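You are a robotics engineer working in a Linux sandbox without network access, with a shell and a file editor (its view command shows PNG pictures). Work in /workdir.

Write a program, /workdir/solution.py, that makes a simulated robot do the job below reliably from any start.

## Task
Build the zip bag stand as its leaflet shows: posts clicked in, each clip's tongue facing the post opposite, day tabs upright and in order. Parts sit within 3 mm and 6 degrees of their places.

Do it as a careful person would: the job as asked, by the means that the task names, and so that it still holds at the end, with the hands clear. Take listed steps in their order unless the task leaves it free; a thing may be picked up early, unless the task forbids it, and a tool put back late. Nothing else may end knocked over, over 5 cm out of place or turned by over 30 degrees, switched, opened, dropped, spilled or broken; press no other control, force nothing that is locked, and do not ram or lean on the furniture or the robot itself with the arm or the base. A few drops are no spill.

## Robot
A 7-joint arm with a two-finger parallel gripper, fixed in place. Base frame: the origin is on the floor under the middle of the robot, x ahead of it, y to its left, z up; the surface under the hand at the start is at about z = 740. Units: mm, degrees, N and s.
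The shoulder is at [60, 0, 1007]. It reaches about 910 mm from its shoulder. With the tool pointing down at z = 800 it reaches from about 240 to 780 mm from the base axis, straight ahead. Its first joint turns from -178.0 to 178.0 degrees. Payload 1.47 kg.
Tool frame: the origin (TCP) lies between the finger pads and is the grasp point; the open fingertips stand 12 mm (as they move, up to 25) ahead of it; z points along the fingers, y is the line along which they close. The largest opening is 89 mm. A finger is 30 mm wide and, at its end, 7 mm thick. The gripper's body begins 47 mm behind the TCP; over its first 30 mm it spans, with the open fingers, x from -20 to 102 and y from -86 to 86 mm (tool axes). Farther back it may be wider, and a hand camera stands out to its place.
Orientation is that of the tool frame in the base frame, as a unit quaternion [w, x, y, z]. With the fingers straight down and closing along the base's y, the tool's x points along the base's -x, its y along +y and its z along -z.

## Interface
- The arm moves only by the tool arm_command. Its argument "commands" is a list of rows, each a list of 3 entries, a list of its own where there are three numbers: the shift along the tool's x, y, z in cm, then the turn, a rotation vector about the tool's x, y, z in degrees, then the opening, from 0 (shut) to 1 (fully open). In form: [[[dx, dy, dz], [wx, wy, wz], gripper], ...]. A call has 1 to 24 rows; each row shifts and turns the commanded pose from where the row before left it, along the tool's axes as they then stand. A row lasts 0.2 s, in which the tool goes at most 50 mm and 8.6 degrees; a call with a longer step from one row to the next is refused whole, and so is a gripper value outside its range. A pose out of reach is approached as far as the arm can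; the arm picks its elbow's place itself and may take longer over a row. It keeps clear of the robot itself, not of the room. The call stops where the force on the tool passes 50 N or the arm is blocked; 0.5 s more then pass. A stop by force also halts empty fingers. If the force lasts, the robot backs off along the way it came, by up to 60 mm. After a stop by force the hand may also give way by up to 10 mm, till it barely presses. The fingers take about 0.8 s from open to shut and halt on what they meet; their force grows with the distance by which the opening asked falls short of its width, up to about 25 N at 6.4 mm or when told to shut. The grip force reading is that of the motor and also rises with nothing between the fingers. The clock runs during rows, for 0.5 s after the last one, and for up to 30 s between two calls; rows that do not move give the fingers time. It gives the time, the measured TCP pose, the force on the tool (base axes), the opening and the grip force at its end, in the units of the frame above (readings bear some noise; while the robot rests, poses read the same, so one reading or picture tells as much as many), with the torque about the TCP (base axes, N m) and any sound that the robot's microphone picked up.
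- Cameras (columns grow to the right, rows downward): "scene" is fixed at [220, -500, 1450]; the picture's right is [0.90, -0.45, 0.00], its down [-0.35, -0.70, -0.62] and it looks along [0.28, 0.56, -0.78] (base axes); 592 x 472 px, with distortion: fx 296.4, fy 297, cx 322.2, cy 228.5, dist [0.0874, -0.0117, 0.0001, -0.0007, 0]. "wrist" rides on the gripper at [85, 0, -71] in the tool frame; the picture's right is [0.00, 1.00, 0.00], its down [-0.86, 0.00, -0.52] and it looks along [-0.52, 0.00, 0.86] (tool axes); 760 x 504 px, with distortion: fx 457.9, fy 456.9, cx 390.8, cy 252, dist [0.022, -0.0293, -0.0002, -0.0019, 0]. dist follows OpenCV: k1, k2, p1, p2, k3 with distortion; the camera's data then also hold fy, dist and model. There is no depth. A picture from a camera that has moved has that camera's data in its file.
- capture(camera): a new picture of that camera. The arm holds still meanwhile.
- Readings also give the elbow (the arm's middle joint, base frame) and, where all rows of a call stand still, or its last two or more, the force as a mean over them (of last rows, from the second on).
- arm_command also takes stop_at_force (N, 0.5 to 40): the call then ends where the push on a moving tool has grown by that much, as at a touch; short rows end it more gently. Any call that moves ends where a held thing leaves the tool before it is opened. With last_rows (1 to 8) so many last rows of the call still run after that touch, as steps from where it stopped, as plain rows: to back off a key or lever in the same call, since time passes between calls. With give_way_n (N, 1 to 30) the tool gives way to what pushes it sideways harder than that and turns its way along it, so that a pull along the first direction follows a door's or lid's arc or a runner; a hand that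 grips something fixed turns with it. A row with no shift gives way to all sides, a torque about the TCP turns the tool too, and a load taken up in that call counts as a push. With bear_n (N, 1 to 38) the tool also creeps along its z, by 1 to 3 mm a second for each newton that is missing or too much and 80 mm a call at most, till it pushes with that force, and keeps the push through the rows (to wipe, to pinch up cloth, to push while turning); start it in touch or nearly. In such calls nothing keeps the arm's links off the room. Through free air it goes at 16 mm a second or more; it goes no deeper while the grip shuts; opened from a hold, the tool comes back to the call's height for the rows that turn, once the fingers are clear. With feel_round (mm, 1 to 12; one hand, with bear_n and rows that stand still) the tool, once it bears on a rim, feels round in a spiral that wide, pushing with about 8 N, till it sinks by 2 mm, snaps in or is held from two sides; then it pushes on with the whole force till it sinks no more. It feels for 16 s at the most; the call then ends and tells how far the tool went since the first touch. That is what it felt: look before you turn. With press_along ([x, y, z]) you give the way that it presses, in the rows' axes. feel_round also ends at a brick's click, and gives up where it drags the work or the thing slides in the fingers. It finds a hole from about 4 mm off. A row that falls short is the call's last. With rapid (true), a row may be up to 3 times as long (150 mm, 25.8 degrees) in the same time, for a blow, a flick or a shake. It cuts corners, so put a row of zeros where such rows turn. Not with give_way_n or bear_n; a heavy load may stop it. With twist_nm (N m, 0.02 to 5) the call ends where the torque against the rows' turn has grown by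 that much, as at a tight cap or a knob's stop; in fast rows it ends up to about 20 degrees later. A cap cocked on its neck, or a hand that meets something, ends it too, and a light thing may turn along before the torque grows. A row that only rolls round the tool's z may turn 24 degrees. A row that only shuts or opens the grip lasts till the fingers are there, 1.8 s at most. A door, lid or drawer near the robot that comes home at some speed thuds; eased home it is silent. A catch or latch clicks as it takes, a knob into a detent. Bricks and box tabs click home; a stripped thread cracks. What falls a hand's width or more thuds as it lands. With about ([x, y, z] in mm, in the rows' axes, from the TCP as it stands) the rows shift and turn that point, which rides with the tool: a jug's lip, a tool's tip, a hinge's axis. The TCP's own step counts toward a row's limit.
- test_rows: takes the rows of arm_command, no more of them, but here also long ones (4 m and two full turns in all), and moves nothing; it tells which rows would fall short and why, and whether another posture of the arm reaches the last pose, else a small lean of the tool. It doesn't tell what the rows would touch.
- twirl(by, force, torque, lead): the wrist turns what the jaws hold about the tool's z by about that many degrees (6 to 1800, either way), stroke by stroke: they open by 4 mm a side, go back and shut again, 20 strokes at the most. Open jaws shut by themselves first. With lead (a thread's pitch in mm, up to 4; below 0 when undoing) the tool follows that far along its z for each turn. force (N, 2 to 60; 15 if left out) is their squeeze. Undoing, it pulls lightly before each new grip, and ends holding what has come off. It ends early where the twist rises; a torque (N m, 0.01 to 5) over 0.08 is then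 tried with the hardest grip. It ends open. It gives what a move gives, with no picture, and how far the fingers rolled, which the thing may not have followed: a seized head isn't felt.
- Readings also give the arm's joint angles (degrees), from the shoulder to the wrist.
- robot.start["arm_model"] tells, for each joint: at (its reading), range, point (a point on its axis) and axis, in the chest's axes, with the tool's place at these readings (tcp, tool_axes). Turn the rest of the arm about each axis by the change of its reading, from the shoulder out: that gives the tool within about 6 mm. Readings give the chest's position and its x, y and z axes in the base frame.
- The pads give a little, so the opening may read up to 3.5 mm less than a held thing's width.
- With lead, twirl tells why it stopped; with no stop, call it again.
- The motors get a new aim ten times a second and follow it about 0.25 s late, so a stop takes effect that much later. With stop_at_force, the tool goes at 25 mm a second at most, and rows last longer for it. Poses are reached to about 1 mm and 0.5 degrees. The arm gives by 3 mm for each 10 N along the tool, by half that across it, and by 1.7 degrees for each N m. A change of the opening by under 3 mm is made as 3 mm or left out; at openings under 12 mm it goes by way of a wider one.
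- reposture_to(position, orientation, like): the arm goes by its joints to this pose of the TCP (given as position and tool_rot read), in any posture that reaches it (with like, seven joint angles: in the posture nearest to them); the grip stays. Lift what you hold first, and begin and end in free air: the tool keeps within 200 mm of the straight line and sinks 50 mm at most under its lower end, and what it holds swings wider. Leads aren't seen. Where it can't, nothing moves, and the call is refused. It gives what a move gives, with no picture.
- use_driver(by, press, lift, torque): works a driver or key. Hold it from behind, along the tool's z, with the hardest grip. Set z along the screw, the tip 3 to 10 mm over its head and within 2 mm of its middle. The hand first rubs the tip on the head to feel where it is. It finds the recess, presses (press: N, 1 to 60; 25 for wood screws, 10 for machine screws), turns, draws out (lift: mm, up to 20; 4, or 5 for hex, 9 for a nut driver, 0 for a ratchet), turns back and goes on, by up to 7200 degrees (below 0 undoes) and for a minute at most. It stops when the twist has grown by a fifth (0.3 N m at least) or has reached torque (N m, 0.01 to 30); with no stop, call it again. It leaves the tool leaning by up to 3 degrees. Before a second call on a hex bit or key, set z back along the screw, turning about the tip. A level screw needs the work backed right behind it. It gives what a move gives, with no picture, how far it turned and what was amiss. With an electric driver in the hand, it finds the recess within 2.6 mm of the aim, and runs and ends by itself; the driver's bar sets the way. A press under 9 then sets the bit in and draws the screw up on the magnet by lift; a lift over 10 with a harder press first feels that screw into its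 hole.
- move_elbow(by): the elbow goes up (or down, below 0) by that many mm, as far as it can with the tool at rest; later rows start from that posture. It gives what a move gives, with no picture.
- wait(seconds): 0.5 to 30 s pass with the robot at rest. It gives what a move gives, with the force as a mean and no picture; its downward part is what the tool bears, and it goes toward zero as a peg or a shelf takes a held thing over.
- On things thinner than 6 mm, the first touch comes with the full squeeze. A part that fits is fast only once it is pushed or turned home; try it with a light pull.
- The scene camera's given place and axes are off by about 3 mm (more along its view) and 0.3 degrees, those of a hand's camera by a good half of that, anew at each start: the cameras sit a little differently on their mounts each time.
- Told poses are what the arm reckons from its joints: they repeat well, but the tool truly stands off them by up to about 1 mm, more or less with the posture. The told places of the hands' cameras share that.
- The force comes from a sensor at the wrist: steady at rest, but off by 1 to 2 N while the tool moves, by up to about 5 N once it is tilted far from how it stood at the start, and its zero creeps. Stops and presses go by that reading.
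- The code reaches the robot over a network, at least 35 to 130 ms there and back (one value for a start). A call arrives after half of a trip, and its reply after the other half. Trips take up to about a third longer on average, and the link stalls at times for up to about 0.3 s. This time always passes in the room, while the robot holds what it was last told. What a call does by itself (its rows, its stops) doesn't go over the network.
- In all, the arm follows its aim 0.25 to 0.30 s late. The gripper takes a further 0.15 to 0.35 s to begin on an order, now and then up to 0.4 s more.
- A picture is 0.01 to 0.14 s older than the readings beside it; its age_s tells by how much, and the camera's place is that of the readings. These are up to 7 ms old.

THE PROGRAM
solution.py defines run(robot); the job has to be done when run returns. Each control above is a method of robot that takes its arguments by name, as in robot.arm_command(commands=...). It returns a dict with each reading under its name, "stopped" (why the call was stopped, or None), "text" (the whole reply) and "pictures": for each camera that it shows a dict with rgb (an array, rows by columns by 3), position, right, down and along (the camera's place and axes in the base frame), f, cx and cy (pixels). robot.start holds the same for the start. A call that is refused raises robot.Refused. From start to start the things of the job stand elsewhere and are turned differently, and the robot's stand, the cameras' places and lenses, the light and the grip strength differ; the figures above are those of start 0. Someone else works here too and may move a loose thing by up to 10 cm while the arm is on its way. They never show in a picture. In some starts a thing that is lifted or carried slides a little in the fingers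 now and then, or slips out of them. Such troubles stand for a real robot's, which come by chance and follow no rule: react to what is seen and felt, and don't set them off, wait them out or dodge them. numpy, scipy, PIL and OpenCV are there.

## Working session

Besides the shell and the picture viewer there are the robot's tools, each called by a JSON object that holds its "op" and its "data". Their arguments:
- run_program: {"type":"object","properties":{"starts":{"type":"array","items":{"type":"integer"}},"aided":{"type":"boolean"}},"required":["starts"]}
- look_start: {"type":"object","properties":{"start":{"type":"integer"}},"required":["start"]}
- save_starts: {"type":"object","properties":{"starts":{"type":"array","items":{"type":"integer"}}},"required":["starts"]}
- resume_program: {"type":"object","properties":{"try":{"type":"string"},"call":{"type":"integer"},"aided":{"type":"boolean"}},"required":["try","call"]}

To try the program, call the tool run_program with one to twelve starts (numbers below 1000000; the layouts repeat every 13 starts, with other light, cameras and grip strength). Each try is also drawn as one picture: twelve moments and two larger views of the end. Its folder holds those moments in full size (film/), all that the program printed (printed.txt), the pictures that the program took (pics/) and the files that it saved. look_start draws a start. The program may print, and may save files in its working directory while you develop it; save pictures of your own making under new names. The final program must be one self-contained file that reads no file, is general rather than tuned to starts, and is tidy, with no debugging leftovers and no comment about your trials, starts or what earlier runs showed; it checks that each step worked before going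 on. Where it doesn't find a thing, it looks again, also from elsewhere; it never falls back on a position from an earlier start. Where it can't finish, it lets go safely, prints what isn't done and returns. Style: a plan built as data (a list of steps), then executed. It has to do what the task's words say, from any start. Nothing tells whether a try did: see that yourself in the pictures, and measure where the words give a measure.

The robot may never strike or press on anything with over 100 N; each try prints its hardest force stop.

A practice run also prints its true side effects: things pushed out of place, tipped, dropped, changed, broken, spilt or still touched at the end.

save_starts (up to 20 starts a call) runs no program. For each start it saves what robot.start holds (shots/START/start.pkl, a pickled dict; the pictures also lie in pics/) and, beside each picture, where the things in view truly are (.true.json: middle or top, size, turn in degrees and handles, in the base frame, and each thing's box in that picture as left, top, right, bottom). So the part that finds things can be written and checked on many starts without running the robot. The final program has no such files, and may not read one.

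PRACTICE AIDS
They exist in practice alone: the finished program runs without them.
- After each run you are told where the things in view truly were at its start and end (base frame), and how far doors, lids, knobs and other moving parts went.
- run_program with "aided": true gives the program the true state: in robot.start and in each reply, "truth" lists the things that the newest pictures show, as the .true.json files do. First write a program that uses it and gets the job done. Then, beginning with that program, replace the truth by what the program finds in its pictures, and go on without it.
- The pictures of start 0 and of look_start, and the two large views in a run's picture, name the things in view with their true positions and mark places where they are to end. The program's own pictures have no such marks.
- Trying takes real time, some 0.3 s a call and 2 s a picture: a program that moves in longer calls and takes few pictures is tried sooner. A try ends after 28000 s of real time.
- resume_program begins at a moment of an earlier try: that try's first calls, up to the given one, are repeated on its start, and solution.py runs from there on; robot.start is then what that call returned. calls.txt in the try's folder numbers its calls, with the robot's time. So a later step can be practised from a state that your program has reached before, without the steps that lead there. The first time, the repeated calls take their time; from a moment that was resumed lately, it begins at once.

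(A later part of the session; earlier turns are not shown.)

```bash
cd /workdir; cat src/40_world.py
```

```text
# ---------------------------------------------------------------- what is known of the table

KIT = {BASE: 1, RACK: 1, RAIL: 2, POST: 6, CLIP: 6, MON: 1, TUE: 1, WED: 1, HOLDER: 1}
USUAL_RESTS = {POST: [(0, 0), (1, 0), (1, 8), (2, 0)], **{tab: [(0, 6), (1, 0), (1, 18)] for tab in TABS}}
WORKSPACE = np.array([[200.0, -800.0], [1100.0, 700.0]])
MAST = np.array([-100.0, 170.0])
ROBOT_BODY = np.array([(x + radius * np.cos(a), y + radius * np.sin(a), z)
                       for x, y, radius, top in ((60, 0, 95, 1080), (*MAST, 70, 1560))
                       for a, z in grid(np.arange(0, 6.2, 0.2), range(740, top, 20))])


class Thing:
    """One of the kit's things. Once it is built in, seat is its pose in the base's frame."""

    def __init__(self, shape, pose):
        self.shape, self.pose, self.seat = shape, pose, None

    @property
    def place(self):
        return self.pose[:3, 3]

    @property
    def solids(self):
        return placed(self.pose, self.shape.solids)

    @property
    def skin(self):
        return placed(self.pose, self.shape.skin)


class Assembly:
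    """The base with the parts that are built in, as one shape to fit."""

    def __init__(self, parts):
        members = [(BASE, SAME)] + [(part.shape, part.seat) for part in parts]
        for name, carry in (("solids", placed), ("edges", placed), ("tangents", turned), ("sides", turned)):
            setattr(self, name, np.vstack([carry(seat, getattr(shape, name)) for shape, seat in members]))
        self.marked = np.concatenate([shape.marked for shape, _ in members])


class Obstacles:
    """Points to keep clear of, above a floor."""

    def __init__(self, points, floor):
        self.tree, self.floor = cKDTree(points, balanced_tree=False, compact_nodes=False), floor

    def gap(self, centres, radii, enough):
        """The least gap between each set of spheres and the points, up to the gap that is enough."""
        gaps = np.full(centres.shape[:-1], float(enough))
        for radius in np.unique(radii):
            some = radii == radius
            gaps[..., some] = self.tree.query(centres[..., some, :], distance_upper_bound=radius + enough)[0] - radius
        return gaps.min(-1, initial=enough)

    def room(self, centres, radii, enough):
        """The same, with the floor counted in."""
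        return np.minimum(self.gap(centres, radii, enough), (centres[..., 2] - radii).min(-1) - self.floor)


def within(points, area):
    return ((points[..., :2] >= area[0]) & (points[..., :2] <= area[1])).all(-1)


def around(place):
    return place[:2] + [[-165], [165]]


def views_of(pose, views, count=8):
    framing = [view for view in views if view.frames(pose[:3, 3], 15)]
    return sorted(framing or views, key=lambda view: np.linalg.norm(view.eye - pose[:3, 3]))[:count]


def overlap(shape, pose, thing, depth):
    """The share of a shape's surface that would lie that deep within another thing."""
    return (outside(placed(inverse(thing.pose) @ pose, shape.skin[::5]), thing.shape.solids) < -depth).mean()


def filled_down(points):
    """The points, and more that fill the room beneath them."""
    tops = np.unique(np.round(points / [4, 4, 12]), axis=0) * [4, 4, 12]
    beneath = np.unique(np.vstack([tops - depth * Z for depth in range(12, 300, 12)]), axis=0)
    return np.vstack([points, beneath[beneath[:, 2] > TABLE]])


class World:
    """The kit's things, the walls, and the edges of all else: as clutter now, and as scenery at the first look."""

    def __init__(self):
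        self.things, self.failed_grasps, self.floor = [], [], TABLE + 160
        self.scenery = self.walls = np.zeros((0, 3))
        self.set_clutter(np.zeros((0, 3)))

    def set_clutter(self, points):
        """The room beneath the clutter's edges counts as filled, and what is tall enough to topple as a hazard."""
        self.clutter, self.bulk = points, filled_down(points)
        self.hazards = Obstacles(filled_down(points[points[:, 2] > TABLE + 16]), TABLE)

    def all(self, shape):
        return [thing for thing in self.things if thing.shape is shape]

    @property
    def base(self):
        return self.all(BASE)[0]

    @property
    def built(self):
        return [thing for thing in self.things if thing.seat is not None]

    def loose(self, shape):
        return [thing for thing in self.all(shape) if thing.seat is None]

    @property
    def lacking(self):
        return [shape for shape, count in KIT.items() if shape.grips and len(self.all(shape)) < count]

    def lies_by_base(self, thing):
        skin = placed(inverse(self.base.pose), thing.skin)
        return (outside(skin * [1, 1, 0], BASE.solids[:1]) < 35).any()

    def move_base(self, pose):
        self.base.pose = pose
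        for part in self.built:
            part.pose = pose @ part.seat

    def solids(self, near, without=()):
        """The blocks of the things that might hide a pose from the camera."""
        return np.vstack([NO_SOLIDS] + [thing.solids for thing in self.things if thing not in without
                                        and np.linalg.norm(thing.place - near[:3, 3]) < thing.shape.radius + 170])

    def obstacles(self, without=(), hollow=False):
        """All that stands in the way; if it is to be hollow, with nothing but the edges of the clutter."""
        skins = [thing.skin for thing in self.things if thing not in without]
        return Obstacles(np.vstack([ROBOT_BODY, self.walls, self.clutter if hollow else self.bulk, *skins]), self.floor)

    def map_walls(self, views):
        """Fences the table off where the green wall or the unseen begins.

        The fence stands further in at the height of sills, and it runs on past the robot.
        """
        sheet = Sheet(views, TABLE, WORKSPACE, step=5)
        greenness = (sheet.rgb[..., 1] - sheet.rgb[..., ::2].max(2)) / (sheet.rgb.mean(2) + 5)
        green = ndimage.binary_opening(greenness > np.median(greenness[sheet.weight > 0]) + 0.13, np.ones((3, 3)))
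        patches, count = ndimage.label(green)
        wall = green & (np.bincount(patches.ravel(), minlength=count + 1)[patches] > 300)
        regions, _ = ndimage.label((sheet.weight > 0) & ~wall)
        table = ndimage.binary_fill_holes(regions == np.bincount(regions[regions > 0]).argmax())
        inset = ndimage.distance_transform_edt(table | (np.arange(table.shape[1]) < 24) & table[:, 24:25]) * sheet.step
        fence = []
        for distance, heights in ((0, range(740, 980, 20)), (40, range(980, 1400, 20))):
            rows, columns = np.nonzero((inset > distance) & (inset <= distance + sheet.step))
            line = sheet.low + np.c_[columns, rows][::2] * sheet.step
            fence += [np.c_[line, np.full(len(line), height)] for height in heights]
        fence = np.vstack(fence)
        ends = fence[fence[:, 0] < WORKSPACE[0, 0] + 12]
        self.walls = np.vstack([fence] + [ends - back * X for back in range(20, 500, 20)])

    def recognise(self, shape, pose, views, without=(), spread=RESTING, loyalty=0.0):
        """Fits a shape near a pose, each way round that it might lie; the other ways must be better by the loyalty.

        Ways that tip the thing over must be better still, unless it may lie anyhow. The match's support
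        is zero where the colours deny it.
        """
        views, others = views_of(pose, views), self.solids(pose, without)
        guesses = pose @ shape.doubles
        if shape is POST and abs(pose[2, 2]) < 0.1:
            guesses[1] = moved(pose, np.r_[0, 0, 0, 180 * Z])
        best = Match(pose, 0.0)
        for index, guess in enumerate(guesses):
            match = fit(shape, guess, views, others, spread)
            if match.support < 0.3 and index == 0:
                break
            tipped = spread is not ANYHOW and abs(guess[2, 2] - pose[2, 2]) > 0.5
            merit = match.support - loyalty * bool(index) - 0.1 * tipped
            if merit > max(0.4, best.support):
                share, dimness = colouring(shape, match.pose, views, others)
                merit -= 2 * np.nan_to_num(np.clip(dimness - 0.8, 0, 0.2)) * (shape is POST)
                if share > (0.3 if shape.tint in HUES else 0.6) and merit > best.support:
                    best = Match(match.pose, merit)
        return best

    def admit(self, shape, poses, views, least=0.52, **manner):
        """Takes in the best of the poses that the views confirm, till the kit's number is reached."""
        matches = [self.recognise(shape, pose, views, **manner) for pose in poses]
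        for match in sorted(matches, key=lambda match: -match.support):
            if match.support > (least if shape.grips else 0.42) and len(self.all(shape)) < KIT[shape]:
                if (all(overlap(shape, match.pose, thing, -0.7) < 0.3 for thing in self.all(shape))
                        and overlap(shape, match.pose, self.base, 1.5) < 0.35):
                    self.things.append(Thing(shape, match.pose))

    def find_base(self, views, area):
        """Finds the base anew, with all that is built on it."""
        poses = [thing.pose for thing in self.all(BASE)] + proposals(BASE, raised(SAME, TABLE), views, area, 4)
        assembly = Assembly(self.built)
        matches = [fit(assembly, pose @ turn, views_of(pose, views, 12), spread=LEVEL, reaches=(7, 4, 2.5, 2))
                   for pose in poses for turn in BASE.doubles]
        best = max(matches, key=lambda match: match.support, default=Match(SAME, 0))
        if best.support > 0.4:
            self.things += [] if self.all(BASE) else [Thing(BASE, best.pose)]
            self.move_base(best.pose)
        return best.support > 0.4

    def find_parts(self, views, area, carried=None, least=0.52):
        """Replaces the loose things known in an area by those that the views show with the least support."""
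        earlier = [thing for thing in self.things if thing.seat is None and thing.shape is not BASE
                   and thing is not carried and within(thing.place, area)]
        self.things = [thing for thing in self.things if thing not in earlier]
        wider = np.clip(area + [[-100], [100]], *WORKSPACE)
        for shape, count in KIT.items():
            self.admit(shape, [thing.pose for thing in earlier if thing.shape is shape], views, loyalty=0.08)
            for rest, height in USUAL_RESTS.get(shape, [(0, 0)]):
                if len(self.all(shape)) < count:
                    taken = np.vstack([NO_SOLIDS] + [thing.solids for thing in self.all(shape) if thing is not carried])
                    lying = raised(shape.rests[rest], TABLE + height)
                    poses = proposals(shape, lying, views, wider, 2 * count + 4, taken)
                    self.admit(shape, poses, views, least)

    def find_clutter(self, cloud, area, carried=None):
        """Replaces the clutter known in an area by what an edge cloud shows."""
        cloud = cloud[within(cloud, area) & (cloud[:, 2] > TABLE + 8)]
        cloud = self.foreign(np.vstack([self.clutter[~within(self.clutter, area)], cloud]), carried)
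        self.set_clutter(cloud[cKDTree(cloud).query_ball_point(cloud, 12, return_length=True) >= 14])
        self.floor = TABLE

    def unexplained(self, cloud):
        """The points above the table that belong neither to the kit's known things nor to the scenery."""
        cloud = cloud[cloud[:, 2] > TABLE + 2]
        cloud = cloud[cKDTree(self.scenery).query(cloud, distance_upper_bound=7)[0] > 6]
        return cloud[outside(cloud, np.vstack([thing.solids for thing in self.things])) > 2]

    def suspects(self, cloud, views):
        """The places at which most unexplained points gather that stand out well and have a lacking part's tint."""
        cloud = self.unexplained(cloud)
        cloud = cloud[outside(cloud - 4 * Z, np.vstack([thing.solids for thing in self.things])) > 2]
        if len(cloud) and self.lacking:
            cloud = cloud[sum(tint_share(cloud, shape.tint, views) for shape in self.lacking) > 0.6]
        while len(cloud):
            crowd = cloud[max(cKDTree(cloud).query_ball_point(cloud, 30), key=len)]
            if len(crowd) < 8:
                break
            yield crowd.mean(0)
            cloud = cloud[np.linalg.norm(cloud - crowd.mean(0), axis=1) > 70]

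    def find_stray(self, views, place, doubted=None):
        """Seeks the parts that are lacking around a place, however they may lie; a doubted part is sought anew."""
        self.things = [thing for thing in self.things if thing is not doubted]
        cloud = self.unexplained(edge_cloud(views))
        for shape in self.lacking:
            near = cloud[np.linalg.norm(cloud - place, axis=1) < 1.6 * shape.radius + 20]
            poses = [doubted.pose] if doubted and doubted.shape is shape else []
            self.admit(shape, poses + (strays(shape, near, 4) if len(near) > 20 else []), views, spread=ANYHOW)
            for tab in self.all(shape) if shape in TABS else []:
                self.read_lettering(tab, views)
        self.set_clutter(self.foreign(self.clutter))

    def read_lettering(self, tab, views):
        """Turns a tab's pose about its face till the lettering lies where the views show it."""
        poses, others = tab.pose @ spin(Y, np.arange(0.0, 360, 90)), self.solids(tab.pose, [tab])
        dimness = np.nan_to_num([colouring(tab.shape, pose, views, others)[1] for pose in poses], nan=1)
        tab.pose = poses[(dimness - 0.08 * poses[:, 2, 2]).argmin()]

    def foreign(self, points, carried=None):
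        """The points that belong to none of the kit's things."""
        for thing in self.things:
            if thing is not carried and len(points):
                skin = thing.skin
                distances = cKDTree(skin[:, :2]).query(points[:, :2], distance_upper_bound=7)[0]
                points = points[(distances > 6) | ((points[:, 2] > skin[:, 2].max() + 9) & (thing.shape is not BASE))]
        return points
```

```bash
cd /workdir; cat src/50_arm.py
```

```text
# ---------------------------------------------------------------- the arm

class Setback(Exception):
    """Something did not go as planned. The step may be tried again, after a new look around the places given."""

    weight = 1

    def __init__(self, reason, *places):
        super().__init__(reason)
        self.doubts = [around(place) for place in places]


class Impasse(Setback):
    """There is no way on with what is known, so the whole table has to be looked over again."""

    weight = 3

    def __init__(self, reason):
        super().__init__(reason)
        self.doubts = [WORKSPACE]


class NoWay(Setback):
    """The arm cannot get to a pose."""


@contextlib.contextmanager
def faults_as_setbacks(robot):
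    """Treats a refused call, or a reckoning that fails on poor pictures, as a setback."""
    try:
        yield
    except (robot.Refused, ValueError, IndexError, cv2.error) as fault:
        raise Impasse(f"cannot go on as planned: {fault}") from fault


def told_pose(reading):
    return frame(reading["position"], Rotation.from_quat(np.roll(reading["tool_rot"], -1)).as_matrix())


def angle_about(axis, start, end):
    return np.degrees(np.arctan2(np.cross(start, end) @ axis, dot(start, end) - (start @ axis) * (end @ axis)))


def two_turns(outer, inner, start, end, side):
    """The angles about two square axes that carry one vector into another; side picks one of two ways."""
    a, b = (end @ outer)[..., None], (start @ inner)[..., None]
    rest = np.sqrt(dot(end, end)[..., None] - a ** 2 - b ** 2 + 0j)
    between = a * outer + b * inner + side[:, None] * rest * np.cross(outer, inner)
    between = np.where(between.imag == 0, between.real, np.nan)
    return angle_about(outer, between, end), angle_about(inner, start, between)


class Kinematics:
    """The arm's joints, from the model that the robot tells."""

    LINK_SHARES, LINK_RADII = np.linspace(0, 1, 6)[:, None], np.array([58.0, 58, 58, 64, 64, 64])

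    def __init__(self, start):
        model = start["arm_model"]
        chest = frame(start["chest position"], np.array(start["chest axes"]).T)
        self.zero, self.tool = np.array(model["at"]), told_pose(start)
        self.points, self.axes = placed(chest, np.array(model["point"])), unit(turned(chest, np.array(model["axis"])))
        self.shoulder, self.elbow, self.wrist = self.points[[1, 3, 5]]
        self.low, self.high = np.array(model["range"], float).T + [[4], [-4]]
        self.low[3], self.high[3], self.low[5], self.high[5] = 30, 166, -45, 135
        self.missed = []
        self.span = np.linalg.norm(placed(self.joint(3, self.low[3] - self.zero[3]), self.wrist[None]) - self.shoulder)

    def joint(self, index, change):
        axes = rotation(self.axes[index], change)
        return frame(self.points[index] - axes @ self.points[index], axes)

    def chain(self, postures):
        return list(itertools.accumulate((self.joint(k, postures[..., k] - self.zero[k]) for k in range(7)), np.matmul))

    def sway(self, posture):
        """How the tool shifts and turns, in its own axes, for a degree more in each joint."""
        chain = np.array(self.chain(posture))
        chain = inverse(chain[6] @ self.tool) @ chain
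        points, axes = placed(chain, self.points[:, None])[:, 0], turned(chain, self.axes[:, None])[:, 0]
        return np.hstack([np.radians(np.cross(points, axes)), axes]).T

    def forward(self, postures):
        """The tool's poses, and the centres of spheres along the forearm from wrist to elbow."""
        chain = self.chain(postures)
        wrist, elbow = placed(chain[5], self.wrist[None]), placed(chain[3], self.elbow[None])
        return chain[6] @ self.tool, wrist + self.LINK_SHARES * (elbow - wrist)

    def in_reach(self, poses):
        wrist = placed(inverse(self.tool), self.wrist[None])[0]
        shoulder = turned(np.swapaxes(poses, -1, -2), (self.shoulder - poses[..., :3, 3])[..., None, :])[..., 0, :]
        aside = np.hypot(shoulder[..., 0], shoulder[..., 1]) - np.hypot(*wrist[:2])
        return np.hypot(aside, shoulder[..., 2] - wrist[2]) < self.span

    @np.errstate(invalid="ignore")
    def postures(self, pose):
        """The postures that reach a pose, in closed form for each whole degree of the last joint."""
        axes, last = self.axes, np.arange(self.low[6], self.high[6]) - self.zero[6]
        chain = pose @ inverse(self.tool) @ self.joint(6, -last)
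        reach = placed(chain, self.wrist[None])[:, 0] - self.shoulder
        picks = grid(np.nonzero(np.linalg.norm(reach, axis=1) < self.span)[0], (-1, 1), (-1, 1)).reshape(-1, 3)
        chain, reach, last = (values[picks[:, 0].astype(int)] for values in (chain[:, :3, :3], reach, last))
        fore, upper = self.wrist - self.elbow, self.shoulder - self.elbow
        bend = angle_about(axes[3], fore, upper)
        cosine = (fore @ fore + upper @ upper - dot(reach, reach)) / (2 * np.linalg.norm(fore) * np.linalg.norm(upper))
        elbow = bend - np.sign(bend) * np.degrees(np.arccos(cosine))
        bent = rotation(axes[3], elbow)
        wrist = two_turns(axes[4], axes[5], (reach[:, None] @ chain)[:, 0], fore - upper @ bent, picks[:, 1])
        rest = chain @ np.swapaxes(bent @ rotation(axes[4], wrist[0]) @ rotation(axes[5], wrist[1]), 1, 2)
        shoulder = two_turns(axes[0], axes[1], axes[2], rest @ axes[2], picks[:, 2])
        roll = np.swapaxes(rotation(axes[0], shoulder[0]) @ rotation(axes[1], shoulder[1]), 1, 2) @ rest
        changes = np.stack([*shoulder, angle_about(axes[2], axes[3], roll @ axes[3]), elbow, *wrist, last], 1)
        postures = (changes + self.zero + 180) % 360 - 180
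        return postures[((postures >= self.low) & (postures <= self.high)).all(1)]

    def strain(self, postures):
        """How awkward postures are: near the limits, rolled, nearly singular, missed before or with a bad elbow."""
        margins, elbow = np.minimum(postures - self.low, self.high - postures), self.forward(postures)[1][:, -1]
        sines, cosines = np.sin(np.radians(postures.T)), np.cos(np.radians(postures.T))
        freedom = np.hypot([sines[1], sines[1], sines[5]], [sines[5], cosines[2], cosines[4]]).min(0)
        return (np.maximum(0, 1 - margins / 18) ** 2 @ [3, 3, 3, 2, 3, 2, 3]
                + np.abs(postures[:, [2, 4]]).sum(1) / 250
                + 4 * np.maximum(0, 1 - freedom / 0.4) ** 2
                + sum(2 * (np.abs(postures - missed).max(1) < 20) for missed in self.missed[-6:])
                + np.maximum(0, 1250 - elbow[:, 2]) / 150 + 50 * (elbow[:, 2] < 1000)
                + np.maximum(0, 10 - elbow[:, 0]) / 25
                + np.maximum(0, 210 - np.linalg.norm(elbow[:, :2] - MAST, axis=1)) / 25)

    def column(self, pose, lift, obstacles, near):
        """The best posture at a height over a pose from which the tool can go straight down to it, and its cost."""
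        upper, lower = self.postures(raised(pose, lift)), self.postures(pose)
        if len(upper) and len(lower):
            steps, nearest = cKDTree(lower).query(upper)
            costs = ((self.strain(upper) + self.strain(lower)[nearest]) / 2 + (steps / 50) ** 2
                     + np.abs(upper - near).max(1) / 300)
            for index in np.argsort(costs)[:60:4]:
                links = self.forward(np.array([upper[index], lower[nearest[index]]]))[1]
                if costs[index] < 12 and obstacles.room(links, self.LINK_RADII, 12).min() >= 12:
                    return upper[index], costs[index]
        return None, np.inf


class Arm:
    """Moves the robot, and keeps track of the pose that it was last told to hold."""

    HOME = np.array([430.0, 0.0])

    def __init__(self, robot):
        self.robot, self.reading, self.kinematics = robot, robot.start, Kinematics(robot.start)
        self.errors = np.zeros(13)
        self.told_aim, self.opening = told_pose(self.reading), min(self.width, WIDEST)

    def error(self, posture):
        """How the tool truly stands, seen from its told pose."""
        return twist(self.kinematics.sway(posture) @ self.errors[:7])

    @property
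    def pose(self):
        return told_pose(self.reading) @ self.error(self.joints)

    @property
    def aim(self):
        return self.told_aim @ self.error(self.joints)

    @property
    def joints(self):
        return np.array(self.reading["joint angles"], float)

    @property
    def width(self):
        return self.reading["width"]

    @property
    def force(self):
        return np.array(self.reading["wrist_force"], float)

    def view(self, held=NO_SOLIDS):
        """Takes a picture. Later moves count from the camera's told place, which takes the arm's sag out of them."""
        picture = self.robot.capture(camera="wrist")["pictures"]["wrist"]
        view = View(picture, np.vstack([fingers(self.width), held]), self.kinematics.sway(self.joints), self.errors)
        self.told_aim = view.told
        return view

    def grip(self, width):
        self.opening = float(np.clip(width, 0, WIDEST))
        self.reading = self.robot.arm_command(commands=[[[0, 0, 0], [0, 0, 0], self.opening / WIDEST]])

    def glide(self, target, stride=40, **guard):
        """Goes straight to a pose by strides. Returns the sounds heard; a stop leaves the aim where the tool got to."""
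        start, target = self.told_aim, target @ inverse(self.error(self.joints))
        way = target[:3, 3] - start[:3, 3]
        turn = Rotation.from_matrix(start[:3, :3].T @ target[:3, :3]).as_rotvec(degrees=True)
        count = int(max(np.linalg.norm(way) / stride, np.linalg.norm(turn) / 7)) + 1
        rows = [[(way @ start[:3, :3] @ rotation(turn, np.linalg.norm(turn) * k / count) / count / 10).tolist(),
                 (turn / count).tolist(), self.opening / WIDEST] for k in range(count)]
        rows += [] if guard else [[[0, 0, 0], [0, 0, 0], self.opening / WIDEST]]
        self.told_aim, heard = target, ""
        for first in range(0, len(rows), 24):
            self.reading = self.robot.arm_command(commands=rows[first:first + 24], **guard)
            heard += str(self.reading.get("heard", ""))
            if self.reading["stopped"]:
                here = told_pose(self.reading)
                share = (here[:3, 3] - start[:3, 3]) @ way / max(way @ way, 1e-9)
                self.told_aim = frame(start[:3, 3] + share * way, target[:3, :3]) if guard else here
                break
        return heard

    def reach(self, target, stride=40):
        """Glides to a pose in free air and tells whether the tool got there."""
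        for _ in range(2):
            self.glide(target, stride)
            distance, angle = apart(self.pose, target)
            if self.reading["stopped"] or (distance < 2.5 and angle < 1.5):
                return not self.reading["stopped"]
            self.told_aim = told_pose(self.reading)
        return False

    def feel(self, target, force=4, stride=3):
        """Glides slowly towards a pose till something pushes back, and tells how far short of it the tool is."""
        self.glide(target, stride, stop_at_force=force)
        return apart(self.pose, target)[0]

    def feel_round(self, radius, force):
        """Bears down on a rim and feels round in a spiral till the tool sinks."""
        self.reading = self.robot.arm_command(commands=[[[0, 0, 0], [0, 0, 0], self.opening / WIDEST]], bear_n=force,
                                              feel_round=radius, press_along=(-self.told_aim[2, :3]).tolist())
        self.told_aim = frame(self.reading["position"], self.told_aim[:3, :3])

    def relax(self, lift=0.3):
        """Takes the strain off the tool where it stands."""
        self.glide(raised(self.pose, lift))

    def room(self, postures, body, obstacles):
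        """How much room the hand's spheres and the forearm have in each posture. The tool has to stay over the map."""
        poses, links = self.kinematics.forward(postures)
        centres = np.concatenate([placed(poses, body[0]), links], -2)
        room = obstacles.room(centres, np.r_[body[1], Kinematics.LINK_RADII], 30)
        return np.minimum(room, poses[..., 0, 3] - WORKSPACE[0, 0])

    def clear_way(self, start, end, body, obstacles, margin):
        """Whether the straight way between two postures keeps a margin; near its ends it may be as close as they."""
        poses, links = self.kinematics.forward(np.linspace(start, end, 9))
        centres = np.concatenate([placed(poses, body[0]), links], 1)
        length = np.linalg.norm(np.diff(centres, axis=0), axis=2).max(1).sum()
        count = int(length / 12) + 3
        room = self.room(np.linspace(start, end, count), body, obstacles)
        growth = 0.1 * np.linspace(0, length, count) - 3
        return (room >= np.minimum(margin, np.minimum(room[0] + growth, room[-1] + growth[::-1]))).all()

    def waypoints(self, posture, body, obstacles):
        """Postures with room to spare above a posture and towards the middle of the workspace."""
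        pose = self.kinematics.forward(posture)[0]
        inward = np.r_[unit(self.HOME - pose[:2, 3]), 0]
        for up, back in ((60, 0), (130, 0), (10, 60), (50, 50), (30, 140), (120, 110), (220, 60), (200, 220)):
            options = self.kinematics.postures(frame(up * Z + back * inward) @ pose)
            if len(options):
                costs = np.linalg.norm(options - posture, axis=1) + 10 * self.kinematics.strain(options)
                option = options[costs.argmin()]
                if self.room(option, body, obstacles) > 16:
                    yield option

    def detours(self, postures, body, obstacles):
        """Easy postures with room to spare, scattered round the given ones."""
        kinematics, chance = self.kinematics, np.random.default_rng(0)
        options = np.clip(chance.normal(np.repeat(postures, 120, 0), 18), kinematics.low, kinematics.high)
        options = options[(self.room(options, body, obstacles) > 28) & (kinematics.forward(options)[0][:, 2, 2] < -0.2)]
        return options[kinematics.strain(options) < 12][::4]

    def route(self, goal, body, obstacles):
        """The shortest chain of postures to the goal whose legs are all clear, by the widest margin that serves."""
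        start = self.joints
        if self.clear_way(start, goal, body, obstacles, 28):
            return [goal]
        usual = [start, goal] + [node for near in (start, goal, (start + goal) / 2)
                                 for node in self.waypoints(near, body, obstacles)]
        for margin, roundabout in ((28, False), (16, False), (16, True), (8, True)):
            detours = self.detours(np.linspace(start, goal, 5), body, obstacles) if roundabout else []
            nodes = np.array([*usual, *detours])
            lengths = np.linalg.norm((nodes[:, None] - nodes) * [1.5, 2, 1, 1.5, 0.7, 1, 0.4], axis=2) + 15
            checked = set()
            while (previous := csgraph.dijkstra(lengths, indices=0, return_predecessors=True)[1])[1] >= 0:
                path = [1]
                while path[0] != 0:
                    path.insert(0, previous[path[0]])
                for leg in zip(path, path[1:]):
                    if leg not in checked and not self.clear_way(*nodes[list(leg)], body, obstacles, margin):
                        lengths[leg] = lengths[leg[::-1]] = 0
                        break
                    checked.add(leg)
                else:
                    return list(nodes[path[1:]])
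        raise NoWay("there is no clear way")

    def follow(self, start, end):
        """Goes from one posture to another by the joints, and tells whether it got there.

        The way is halved where the tool would swing wide, sink or sway, or where the robot refuses it.
        """
        poses = self.kinematics.forward(np.linspace(start, end, 13))[0]
        places, pointing = poses[:, :3, 3], poses[:, :3, 2]
        swing = np.linalg.norm(places - np.linspace(places[0], places[-1], 13), axis=1).max()
        sway = np.ptp(np.degrees(np.arccos(np.clip(pointing @ pointing[[0, -1]].T, -1, 1))).sum(1))
        short = np.abs(end - start).max() < 12
        if short or (swing < 110 and sway < 14 and places[:, 2].min() > places[[0, -1], 2].min() - 25):
            jumped = self.jump(poses[-1], end)
            if jumped or short:
                return (jumped or self.reach(poses[-1], 15)) and np.abs(self.joints - end).max() < 25
        return self.follow(start, (start + end) / 2) and self.follow((start + end) / 2, end)

    def reposture(self, target, posture):
        """Has the robot go to a pose by its joints, and tells whether it agreed to."""
        target = target @ inverse(self.error(posture))
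        quaternion = np.roll(Rotation.from_matrix(target[:3, :3]).as_quat(), 1)
        try:
            self.reading = self.robot.reposture_to(position=target[:3, 3].tolist(), orientation=quaternion.tolist(),
                                                   like=posture.tolist())
        except self.robot.Refused:
            return False
        self.told_aim = told_pose(self.reading) if self.reading["stopped"] else target
        return True

    def jump(self, target, posture):
        """The same, but after a stop the arm goes back the way it came."""
        before = self.aim, self.joints
        agreed = self.reposture(target, posture)
        if agreed and self.reading["stopped"]:
            setback = Setback(self.reading["stopped"], self.pose[:3, 3])
            self.kinematics.missed.append(posture)
            self.reposture(*before)
            raise setback
        return agreed

    def travel(self, pose, lift, body, obstacles):
        """Goes by the joints and around the obstacles to a height over a pose, from where it can go straight down."""
        for _ in range(4):
            posture, _ = self.kinematics.column(pose, lift, obstacles, self.joints)
            if posture is None:
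                raise NoWay("the place is out of reach")
            path = [self.joints] + self.route(posture, body, obstacles)
            if all(self.follow(*leg) for leg in zip(path, path[1:])):
                return
            if self.reading["stopped"]:
                raise Setback(self.reading["stopped"], self.pose[:3, 3])
            self.kinematics.missed.append(posture)
        raise NoWay("the arm finds no way there")
```

```bash
cd /workdir; cat src/60_grasp.py
```

```text
# ---------------------------------------------------------------- grasps

HOVER, CLEARING = 70, 100
COSTLIEST = 40
DEPTHS = (5, 7.5, 10, 14, 21, 34, 48)
MISFITS = sorted(itertools.product((0, -15, 15, -30, 30), (0, -7, 7, -14, 14)),
                 key=lambda misfit: abs(misfit[0]) + 2 * abs(misfit[1]))
Grasp = namedtuple("Grasp", "thing pick hold goal width opening cost")


def lies_flat(shape, pose):
    """Whether a part lies so low that the fingertips have to touch what it lies on."""
    return shape in TABS and abs(pose[2, 1]) > 0.99


def holds(shape, pose, axis, width, fineness):
    """The tool's poses, in a part's frame, at which the pads hold the part across one of its axes.

    The part lies at the given pose. The middles of the pads' contacts and the holds' costs come with them.
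    """
    closing, flat = np.eye(3)[axis], lies_flat(shape, pose)
    upward = np.abs(pose[2, :3]).argmax()
    down = -np.eye(3)[upward] * np.sign(pose[2, upward])
    level = frame(axes=np.array([np.cross(closing, down), closing, down]).T)
    solids, skin = placed(inverse(level), shape.solids), placed(inverse(level), shape.skin)
    face = grid(spaced(skin[:, 0].min(), skin[:, 0].max(), 1.5), [0], spaced(skin[:, 2].min(), skin[:, 2].max(), 1.5))
    inner, outer = (outside(face + (width / 2 + beyond) * Y, solids) for beyond in (-0.3, 0.3))
    face = face[(inner < 0) & (outer > 0)]
    offsets = np.linspace(face[:, 0].min() - 8, face[:, 0].max() + 8, 16 * fineness + 1)
    tilt, offset, depth = grid(np.linspace(-75, 75, 10 * fineness + 1), offsets, DEPTHS).T

    def tool():
        height = face[:, 2].min() + depth - 15 * np.abs(np.sin(np.radians(tilt)))
        return frame(np.c_[offset, 0 * offset, height]) @ spin(Y, tilt) @ frame(-fingertip(width) * Z)

    lowest = placed(pose @ level @ tool(), fingers(width)[:2].reshape(-1, 3))[..., 2].min(1)
    ground = max(TABLE, placed(pose, shape.corners)[:, 2].min()) + (0 if flat else 1.5)
    depth = depth - np.maximum(0, ground - lowest) / abs(pose[2, upward])
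    tilt, offset, depth = np.unique(np.round(np.c_[tilt, offset, depth], 2), axis=0).T
    tools = tool()

    def between_pads(points, margin):
        x, _, z = np.moveaxis(np.float32(placed(inverse(tools), points)), -1, 0)
        return (np.abs(x) < 15 + margin) & (z < fingertip(width) + margin) & (z > fingertip(width) - 36 - 4 * margin)

    touched = between_pads(face, 0)
    area = 1.5 ** 2 * touched.sum(1)
    contacts = touched @ face / np.maximum(1, touched.sum(1, keepdims=True))
    needed = 12 if flat else 70
    usable = (area > needed) & ~between_pads(skin[np.abs(skin[:, 1]) > width / 2 + 0.5], 3).any(1)
    lever = np.linalg.norm(contacts, axis=1) / (shape.radius + 15)
    costs = (1.85 * needed / (area + 1)) ** 2 + 2 * lever ** 2 + 1.5 * ((axis, width) != shape.grips[0])
    tools, contacts, costs = level @ tools[usable], placed(level, contacts[usable]), costs[usable]
    tools, contacts, costs = np.vstack([tools, tools @ HALF_TURN]), np.vstack([contacts, contacts]), np.r_[costs, costs]
    costs += (62 / np.linalg.norm(((tools @ CAMERA)[:, :3, 3] - contacts)[:, :2], axis=1)) ** 4
    centres, radii = hand_balls(width, 8)
    free = Obstacles(shape.skin, -np.inf).gap(placed(tools, centres), radii, 4) >= 4
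    return tools[free], contacts[free], costs[free]


def lean(tools):
    """What it costs that the fingers do not point straight down."""
    return (np.degrees(np.arccos(np.clip(-tools[..., 2, 2], -1, 1))) / 55) ** 4


def looks_down(tools):
    """Whether the hand camera shows what lies under the tool."""
    return (tools @ CAMERA)[..., 2, 2] < -0.47


def in_sight(tools, places, obstacles):
    """Whether the hand camera shows a part over its place, with nothing close in front of the lens."""
    eyes = (tools @ CAMERA)[:, :3, 3]
    sight = np.linspace(eyes, (eyes + places) / 2, 5, axis=1) + 30 * Z
    return looks_down(tools) & (obstacles.gap(sight, np.full(5, 15), 1) > 0)


def crowding(tools, width, *obstacles):
    """What it costs that the hand has little room; infinite where it has none. The fingers' ends need less."""
    (tips, tip_radii), (rest, rest_radii) = hand_balls(width, 0, 4), hand_balls(width, 4)
    room = np.min([some.gap(placed(tools, tips), tip_radii, 6) for some in obstacles], axis=0)
    fits = room > 0.3
    room[fits] = np.minimum(room[fits], obstacles[0].room(placed(tools[fits], rest), rest_radii, 12) / 2)
    return np.where(room > 0.3, ((6 - room) / 3) ** 2, np.inf)


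def hazard(tools, width, hazards):
    """What it costs that the hand comes near things that it might knock over."""
    centres, radii = hand_balls(width)
    return ((10 - hazards.gap(placed(tools, centres), radii, 10)) / 2.8) ** 2


def discredit(tools, failures, vicinity):
    """What it costs that a pose has failed before, or another in its vicinity."""
    return sum(4 * ((distance < 15) & (angle < 20)) + 1.5 * (distance < vicinity)
               for distance, angle in (apart(tools, failure) for failure in failures))


def way_up_is_free(tool, width, lift, obstacles):
    centres, radii = hand_balls(width)
    return obstacles.gap(placed(raised(tool, np.arange(6.0, lift + 6, 6)), centres), radii, 1).min() > 0.2


def placings(tools, width, goals, obstacles, kinematics):
    """What it costs to set a part at each of the goal poses: a table with a row for each hold."""
    puts = goals @ tools[:, None]
    costs = np.where((puts[..., 2, 2] < -0.2) & kinematics.in_reach(raised(puts, CLEARING)), lean(puts), np.inf)
    costs[placed(puts, fingers(width)[:2].reshape(-1, 3))[..., 2].min(-1) < TABLE + 1] = np.inf
    for opening in (width + 10, width):
        some = np.isfinite(costs)
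        costs[some] += crowding(puts[some], opening, obstacles) / 2
    some = np.isfinite(costs)
    costs[some] += 5 * ~in_sight(puts[some], goals[np.nonzero(some)[1], :3, 3], obstacles)
    return costs


def plan_grasp(thing, goals, world, arm, limit=COSTLIEST, fineness=1, tolls=0):
    """The cheapest grasp under the limit that takes a part to one of the goal poses, each of which has its toll.

    The fingers may meet the part a little askew and turn it as they shut. Each failure nearby makes room count more.
    """
    shape, pose, kinematics, best = thing.shape, thing.pose, arm.kinematics, None
    others, own = world.obstacles([thing]), Obstacles(thing.skin, TABLE)
    wariness = 1 + sum(apart(pose, failure)[0] < shape.radius + 30 for failure in world.failed_grasps)
    slack = 3 if lies_flat(shape, pose) else 0
    centres, radii = balls(shape.solids)
    free = others.tree.query(placed(pose, centres))[0] > radii + 2
    if shape in TABS and pose[2, 2] > 0.9:
        tolls = tolls + 3 * (goals[:, :3, 1] @ pose[:3, 1] < 0)
    for axis, width in shape.grips:
        if abs(pose[2, axis]) > 0.5:
            continue
        tools, contacts, hold_costs = holds(shape, pose, axis, width, fineness)
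        table = hold_costs[:, None] + placings(tools, width, goals, others, kinematics) + tolls
        some = (table < limit).any(1)
        tools, pivots, table = tools[some], frame(placed(pose, contacts[some])), table[some]
        costs = table.min(1, initial=np.inf)
        for (skew, roll), gap in itertools.product(MISFITS, (7, 3)):
            misfit = (skew / 15) ** 2 + abs(roll) / 5 + 1.5 * bool(skew) + bool(roll)
            opening = width / np.cos(np.radians(skew)) + np.tan(np.radians(np.abs([skew, roll]))) @ [36, 14] + 2 * gap
            if costs.min(initial=np.inf) + misfit > limit or opening > WIDEST:
                continue
            settled = pivots @ spin(Z, skew) @ spin(np.cross(pose[:3, axis], Z), roll) @ inverse(pivots) @ pose
            tips = np.vstack([fingers(width)[:2], fingers(opening)[:2]]).reshape(-1, 3)
            rise = np.maximum(0, TABLE + 1.3 - slack - placed(settled @ tools, tips)[..., 2].min(1))
            picks = raised(settled @ tools, rise)
            totals = costs + lean(picks) + rise / 3 + misfit + discredit(picks, world.failed_grasps, shape.radius + 10)
            some = np.nonzero((totals < limit) & (rise < 6) & kinematics.in_reach(raised(picks, HOVER)))[0]
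            totals[some] += wariness * crowding(raised(picks[some], slack), opening, others, own)
            some = some[totals[some] < limit]
            if skew or roll:
                some = some[others.gap(placed(settled[some], centres[free]), radii[free], 1) > 0]
            totals[some] += (crowding(raised(picks[some], slack), width, others) / 4
                             + hazard(picks[some], opening, world.hazards))
            for index in some[np.argsort(totals[some])][:12]:
                if totals[index] < limit and way_up_is_free(picks[index], opening, HOVER, others):
                    posture, strain = kinematics.column(picks[index], HOVER, others, arm.joints)
                    for goal in np.argsort(table[index])[:4]:
                        put = goals[goal] @ tools[index]
                        total = totals[index] + table[index, goal] - costs[index] + strain - 2
                        if total + 1 < limit and way_up_is_free(put, width + 10, CLEARING, others):
                            total += kinematics.column(put, CLEARING, others, posture)[1]
                            if total < limit:
                                hold = inverse(settled[index]) @ picks[index]
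                                best = Grasp(thing, picks[index], hold, goals[goal], width, opening, total)
                                limit = total - 0.2
    return best


def level_shifts(distances):
    return np.vstack([distance * rotation(Z, np.arange(0.0, 360, 30))[:, 0] for distance in distances])


# ---------------------------------------------------------------- nudges

Nudge = namedtuple("Nudge", "tool shift on_top place")
POKES = np.array([spin(Z, yaw) @ spin(X, 180) @ spin(Y, tilt) @ spin(X, roll)
                  @ frame((15 * np.sign(tilt), -7 * np.sign(roll), -fingertip(0)))
                  for yaw, tilt, roll in grid(range(0, 360, 30), (0, -25, 25, -45, 45, -60, 60), (0, -20, 20))])


def shoved(thing, point, shift):
    """The poses through which a part goes when a point on its side is pushed by a level shift."""
    poses, inertia = [thing.pose], dot(thing.shape.skin, thing.shape.skin).mean()
    for here, there in itertools.pairwise(np.linspace(point, point + shift, 13)):
        lever = (here - poses[-1][:3, 3]) * [1, 1, 0]
        turn = np.degrees(np.cross(lever, there - here)[2] / (lever @ lever + inertia))
        poses.append(frame(there) @ spin(Z, turn) @ frame(-here) @ poses[-1])
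    return np.array(poses)


def pokes(thing, points, away):
    """The poses in which the shut fingers stand just clear of a part, backed off points on it by one of the shifts."""
    tools, (centres, radii) = (frame(points)[:, None] @ POKES).reshape(-1, 4, 4), hand_balls(0, 0, 8)
    backed = frame(away)[:, None] @ tools
    clear = Obstacles(thing.skin, TABLE).gap(placed(backed, centres), radii, 2) >= 2
    return backed[clear.argmax(0), np.arange(len(tools))][clear.any(0)]


def ways_to_move(thing):
    """A part's paths when drawn along by its top or pushed at a side, each with the fingers' shift and first poses."""
    points, normals = placed(thing.pose, thing.shape.patches), turned(thing.pose, thing.shape.patch_normals)
    inner = cKDTree(thing.shape.edges).query(thing.shape.patches)[0] > 4.5
    tops, ground = points[inner & (normals[:, 2] > 0.7) & ~thing.shape.patch_dark], thing.solids[..., 2].min()
    if len(tops):
        tools = pokes(thing, tops[np.linspace(0, len(tops) - 1, 12).astype(int)], [3 * Z])
        for shift in level_shifts((25, 50, 80, 120)):
            yield frame(np.linspace(0 * shift, shift, 13)) @ thing.pose, shift, True, tools
    sides = np.nonzero((np.abs(normals[:, 2]) < 0.1) & (np.abs(points[:, 2] - ground - 9) < 3))[0]
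    count = min(20, len(sides)) if abs(thing.pose[2, 2]) < 0.1 else 0
    for index in sides[np.linspace(0, len(sides) - 1, count).astype(int)]:
        point, away = np.r_[points[index, :2], ground + 3], unit(normals[index] * [1, 1, 0])
        tools = pokes(thing, point[None], np.arange(3, 45, 3)[:, None] * away)
        for length in (25, 45, 65):
            yield shoved(thing, point, -length * away), -(length + 3) * away, False, tools


def plan_nudge(thing, world, arm, limit):
    """The cheapest way, under the limit, in which the shut fingers can move a part to where it is easy to take."""
    shape, kinematics, others, best = thing.shape, arm.kinematics, world.obstacles([thing]), None
    hollow, (centres, radii), options = world.obstacles([thing], hollow=True), balls(shape.solids, 4), []
    grips = [(width, holds(shape, thing.pose, axis, width, 1))
             for axis, width in shape.grips if abs(thing.pose[2, axis]) < 0.5]
    for path, shift, on_top, tools in ways_to_move(thing):
        spheres = placed(raised(path, 3), centres)
        gaps, place = hollow.gap(spheres, radii, 0.5), path[-1, :3, 3]
        if gaps.min() > gaps[0] - 1 and place[0] > 340:
            cost = COSTLIEST + np.linalg.norm(place[:2] - arm.HOME) / 25
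            for width, (grip, _, hold_costs) in grips:
                picks = path[-1] @ grip
                spare = sum(kinematics.in_reach(raised(frame(further * unit(place * [1, 1, 0])) @ picks, HOVER))
                            for further in (4, 14, 25))
                picks, costs = picks[spare > 0], (hold_costs + 1.5 * (3 - spare))[spare > 0]
                cost = (costs + lean(picks) + crowding(raised(picks, 2), width + 14, others)
                        + hazard(picks, width + 14, world.hazards)).min(initial=cost)
            nearness = 12 - world.hazards.gap(spheres, radii, 12)
            cost += (nearness.max() - nearness[0]) / 2 - np.linalg.norm(shift) / 100
            options.append((cost, shift, on_top, tools, place))
    for gain, shift, on_top, tools, place in sorted(options, key=lambda option: option[0])[:30]:
        tips = placed(tools, fingertip(0) * Z[None])[:, 0]
        offsets = np.linalg.norm((tips - thing.place)[:, :2], axis=1) / shape.radius
        totals = (gain + lean(tools) + 3 * np.abs(tools[:, 2, 1]) + (3 + 3 * offsets if on_top else 1)
                  + discredit(tools, world.failed_grasps, 0))
        ways = frame(np.linspace(0 * shift, shift, 7))[:, None] @ tools
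        some = np.nonzero(kinematics.in_reach(raised(ways, HOVER)).all(0))[0]
        for way in ways:
            some = some[totals[some] < limit]
            totals[some] += (crowding(way[some], 0, others) + hazard(way[some], 0, world.hazards)) / 3
        for index in some[np.argsort(totals[some])][:10]:
            ends, total = ways[[0, -1], index], totals[index]
            if total < limit and all(way_up_is_free(end, 0, HOVER, others) for end in ends):
                total += max(kinematics.column(end, HOVER, others, arm.joints)[1] for end in ends)
                if total < limit:
                    best, limit = Nudge(tools[index], shift, on_top, place), total - 0.5
    return best
```

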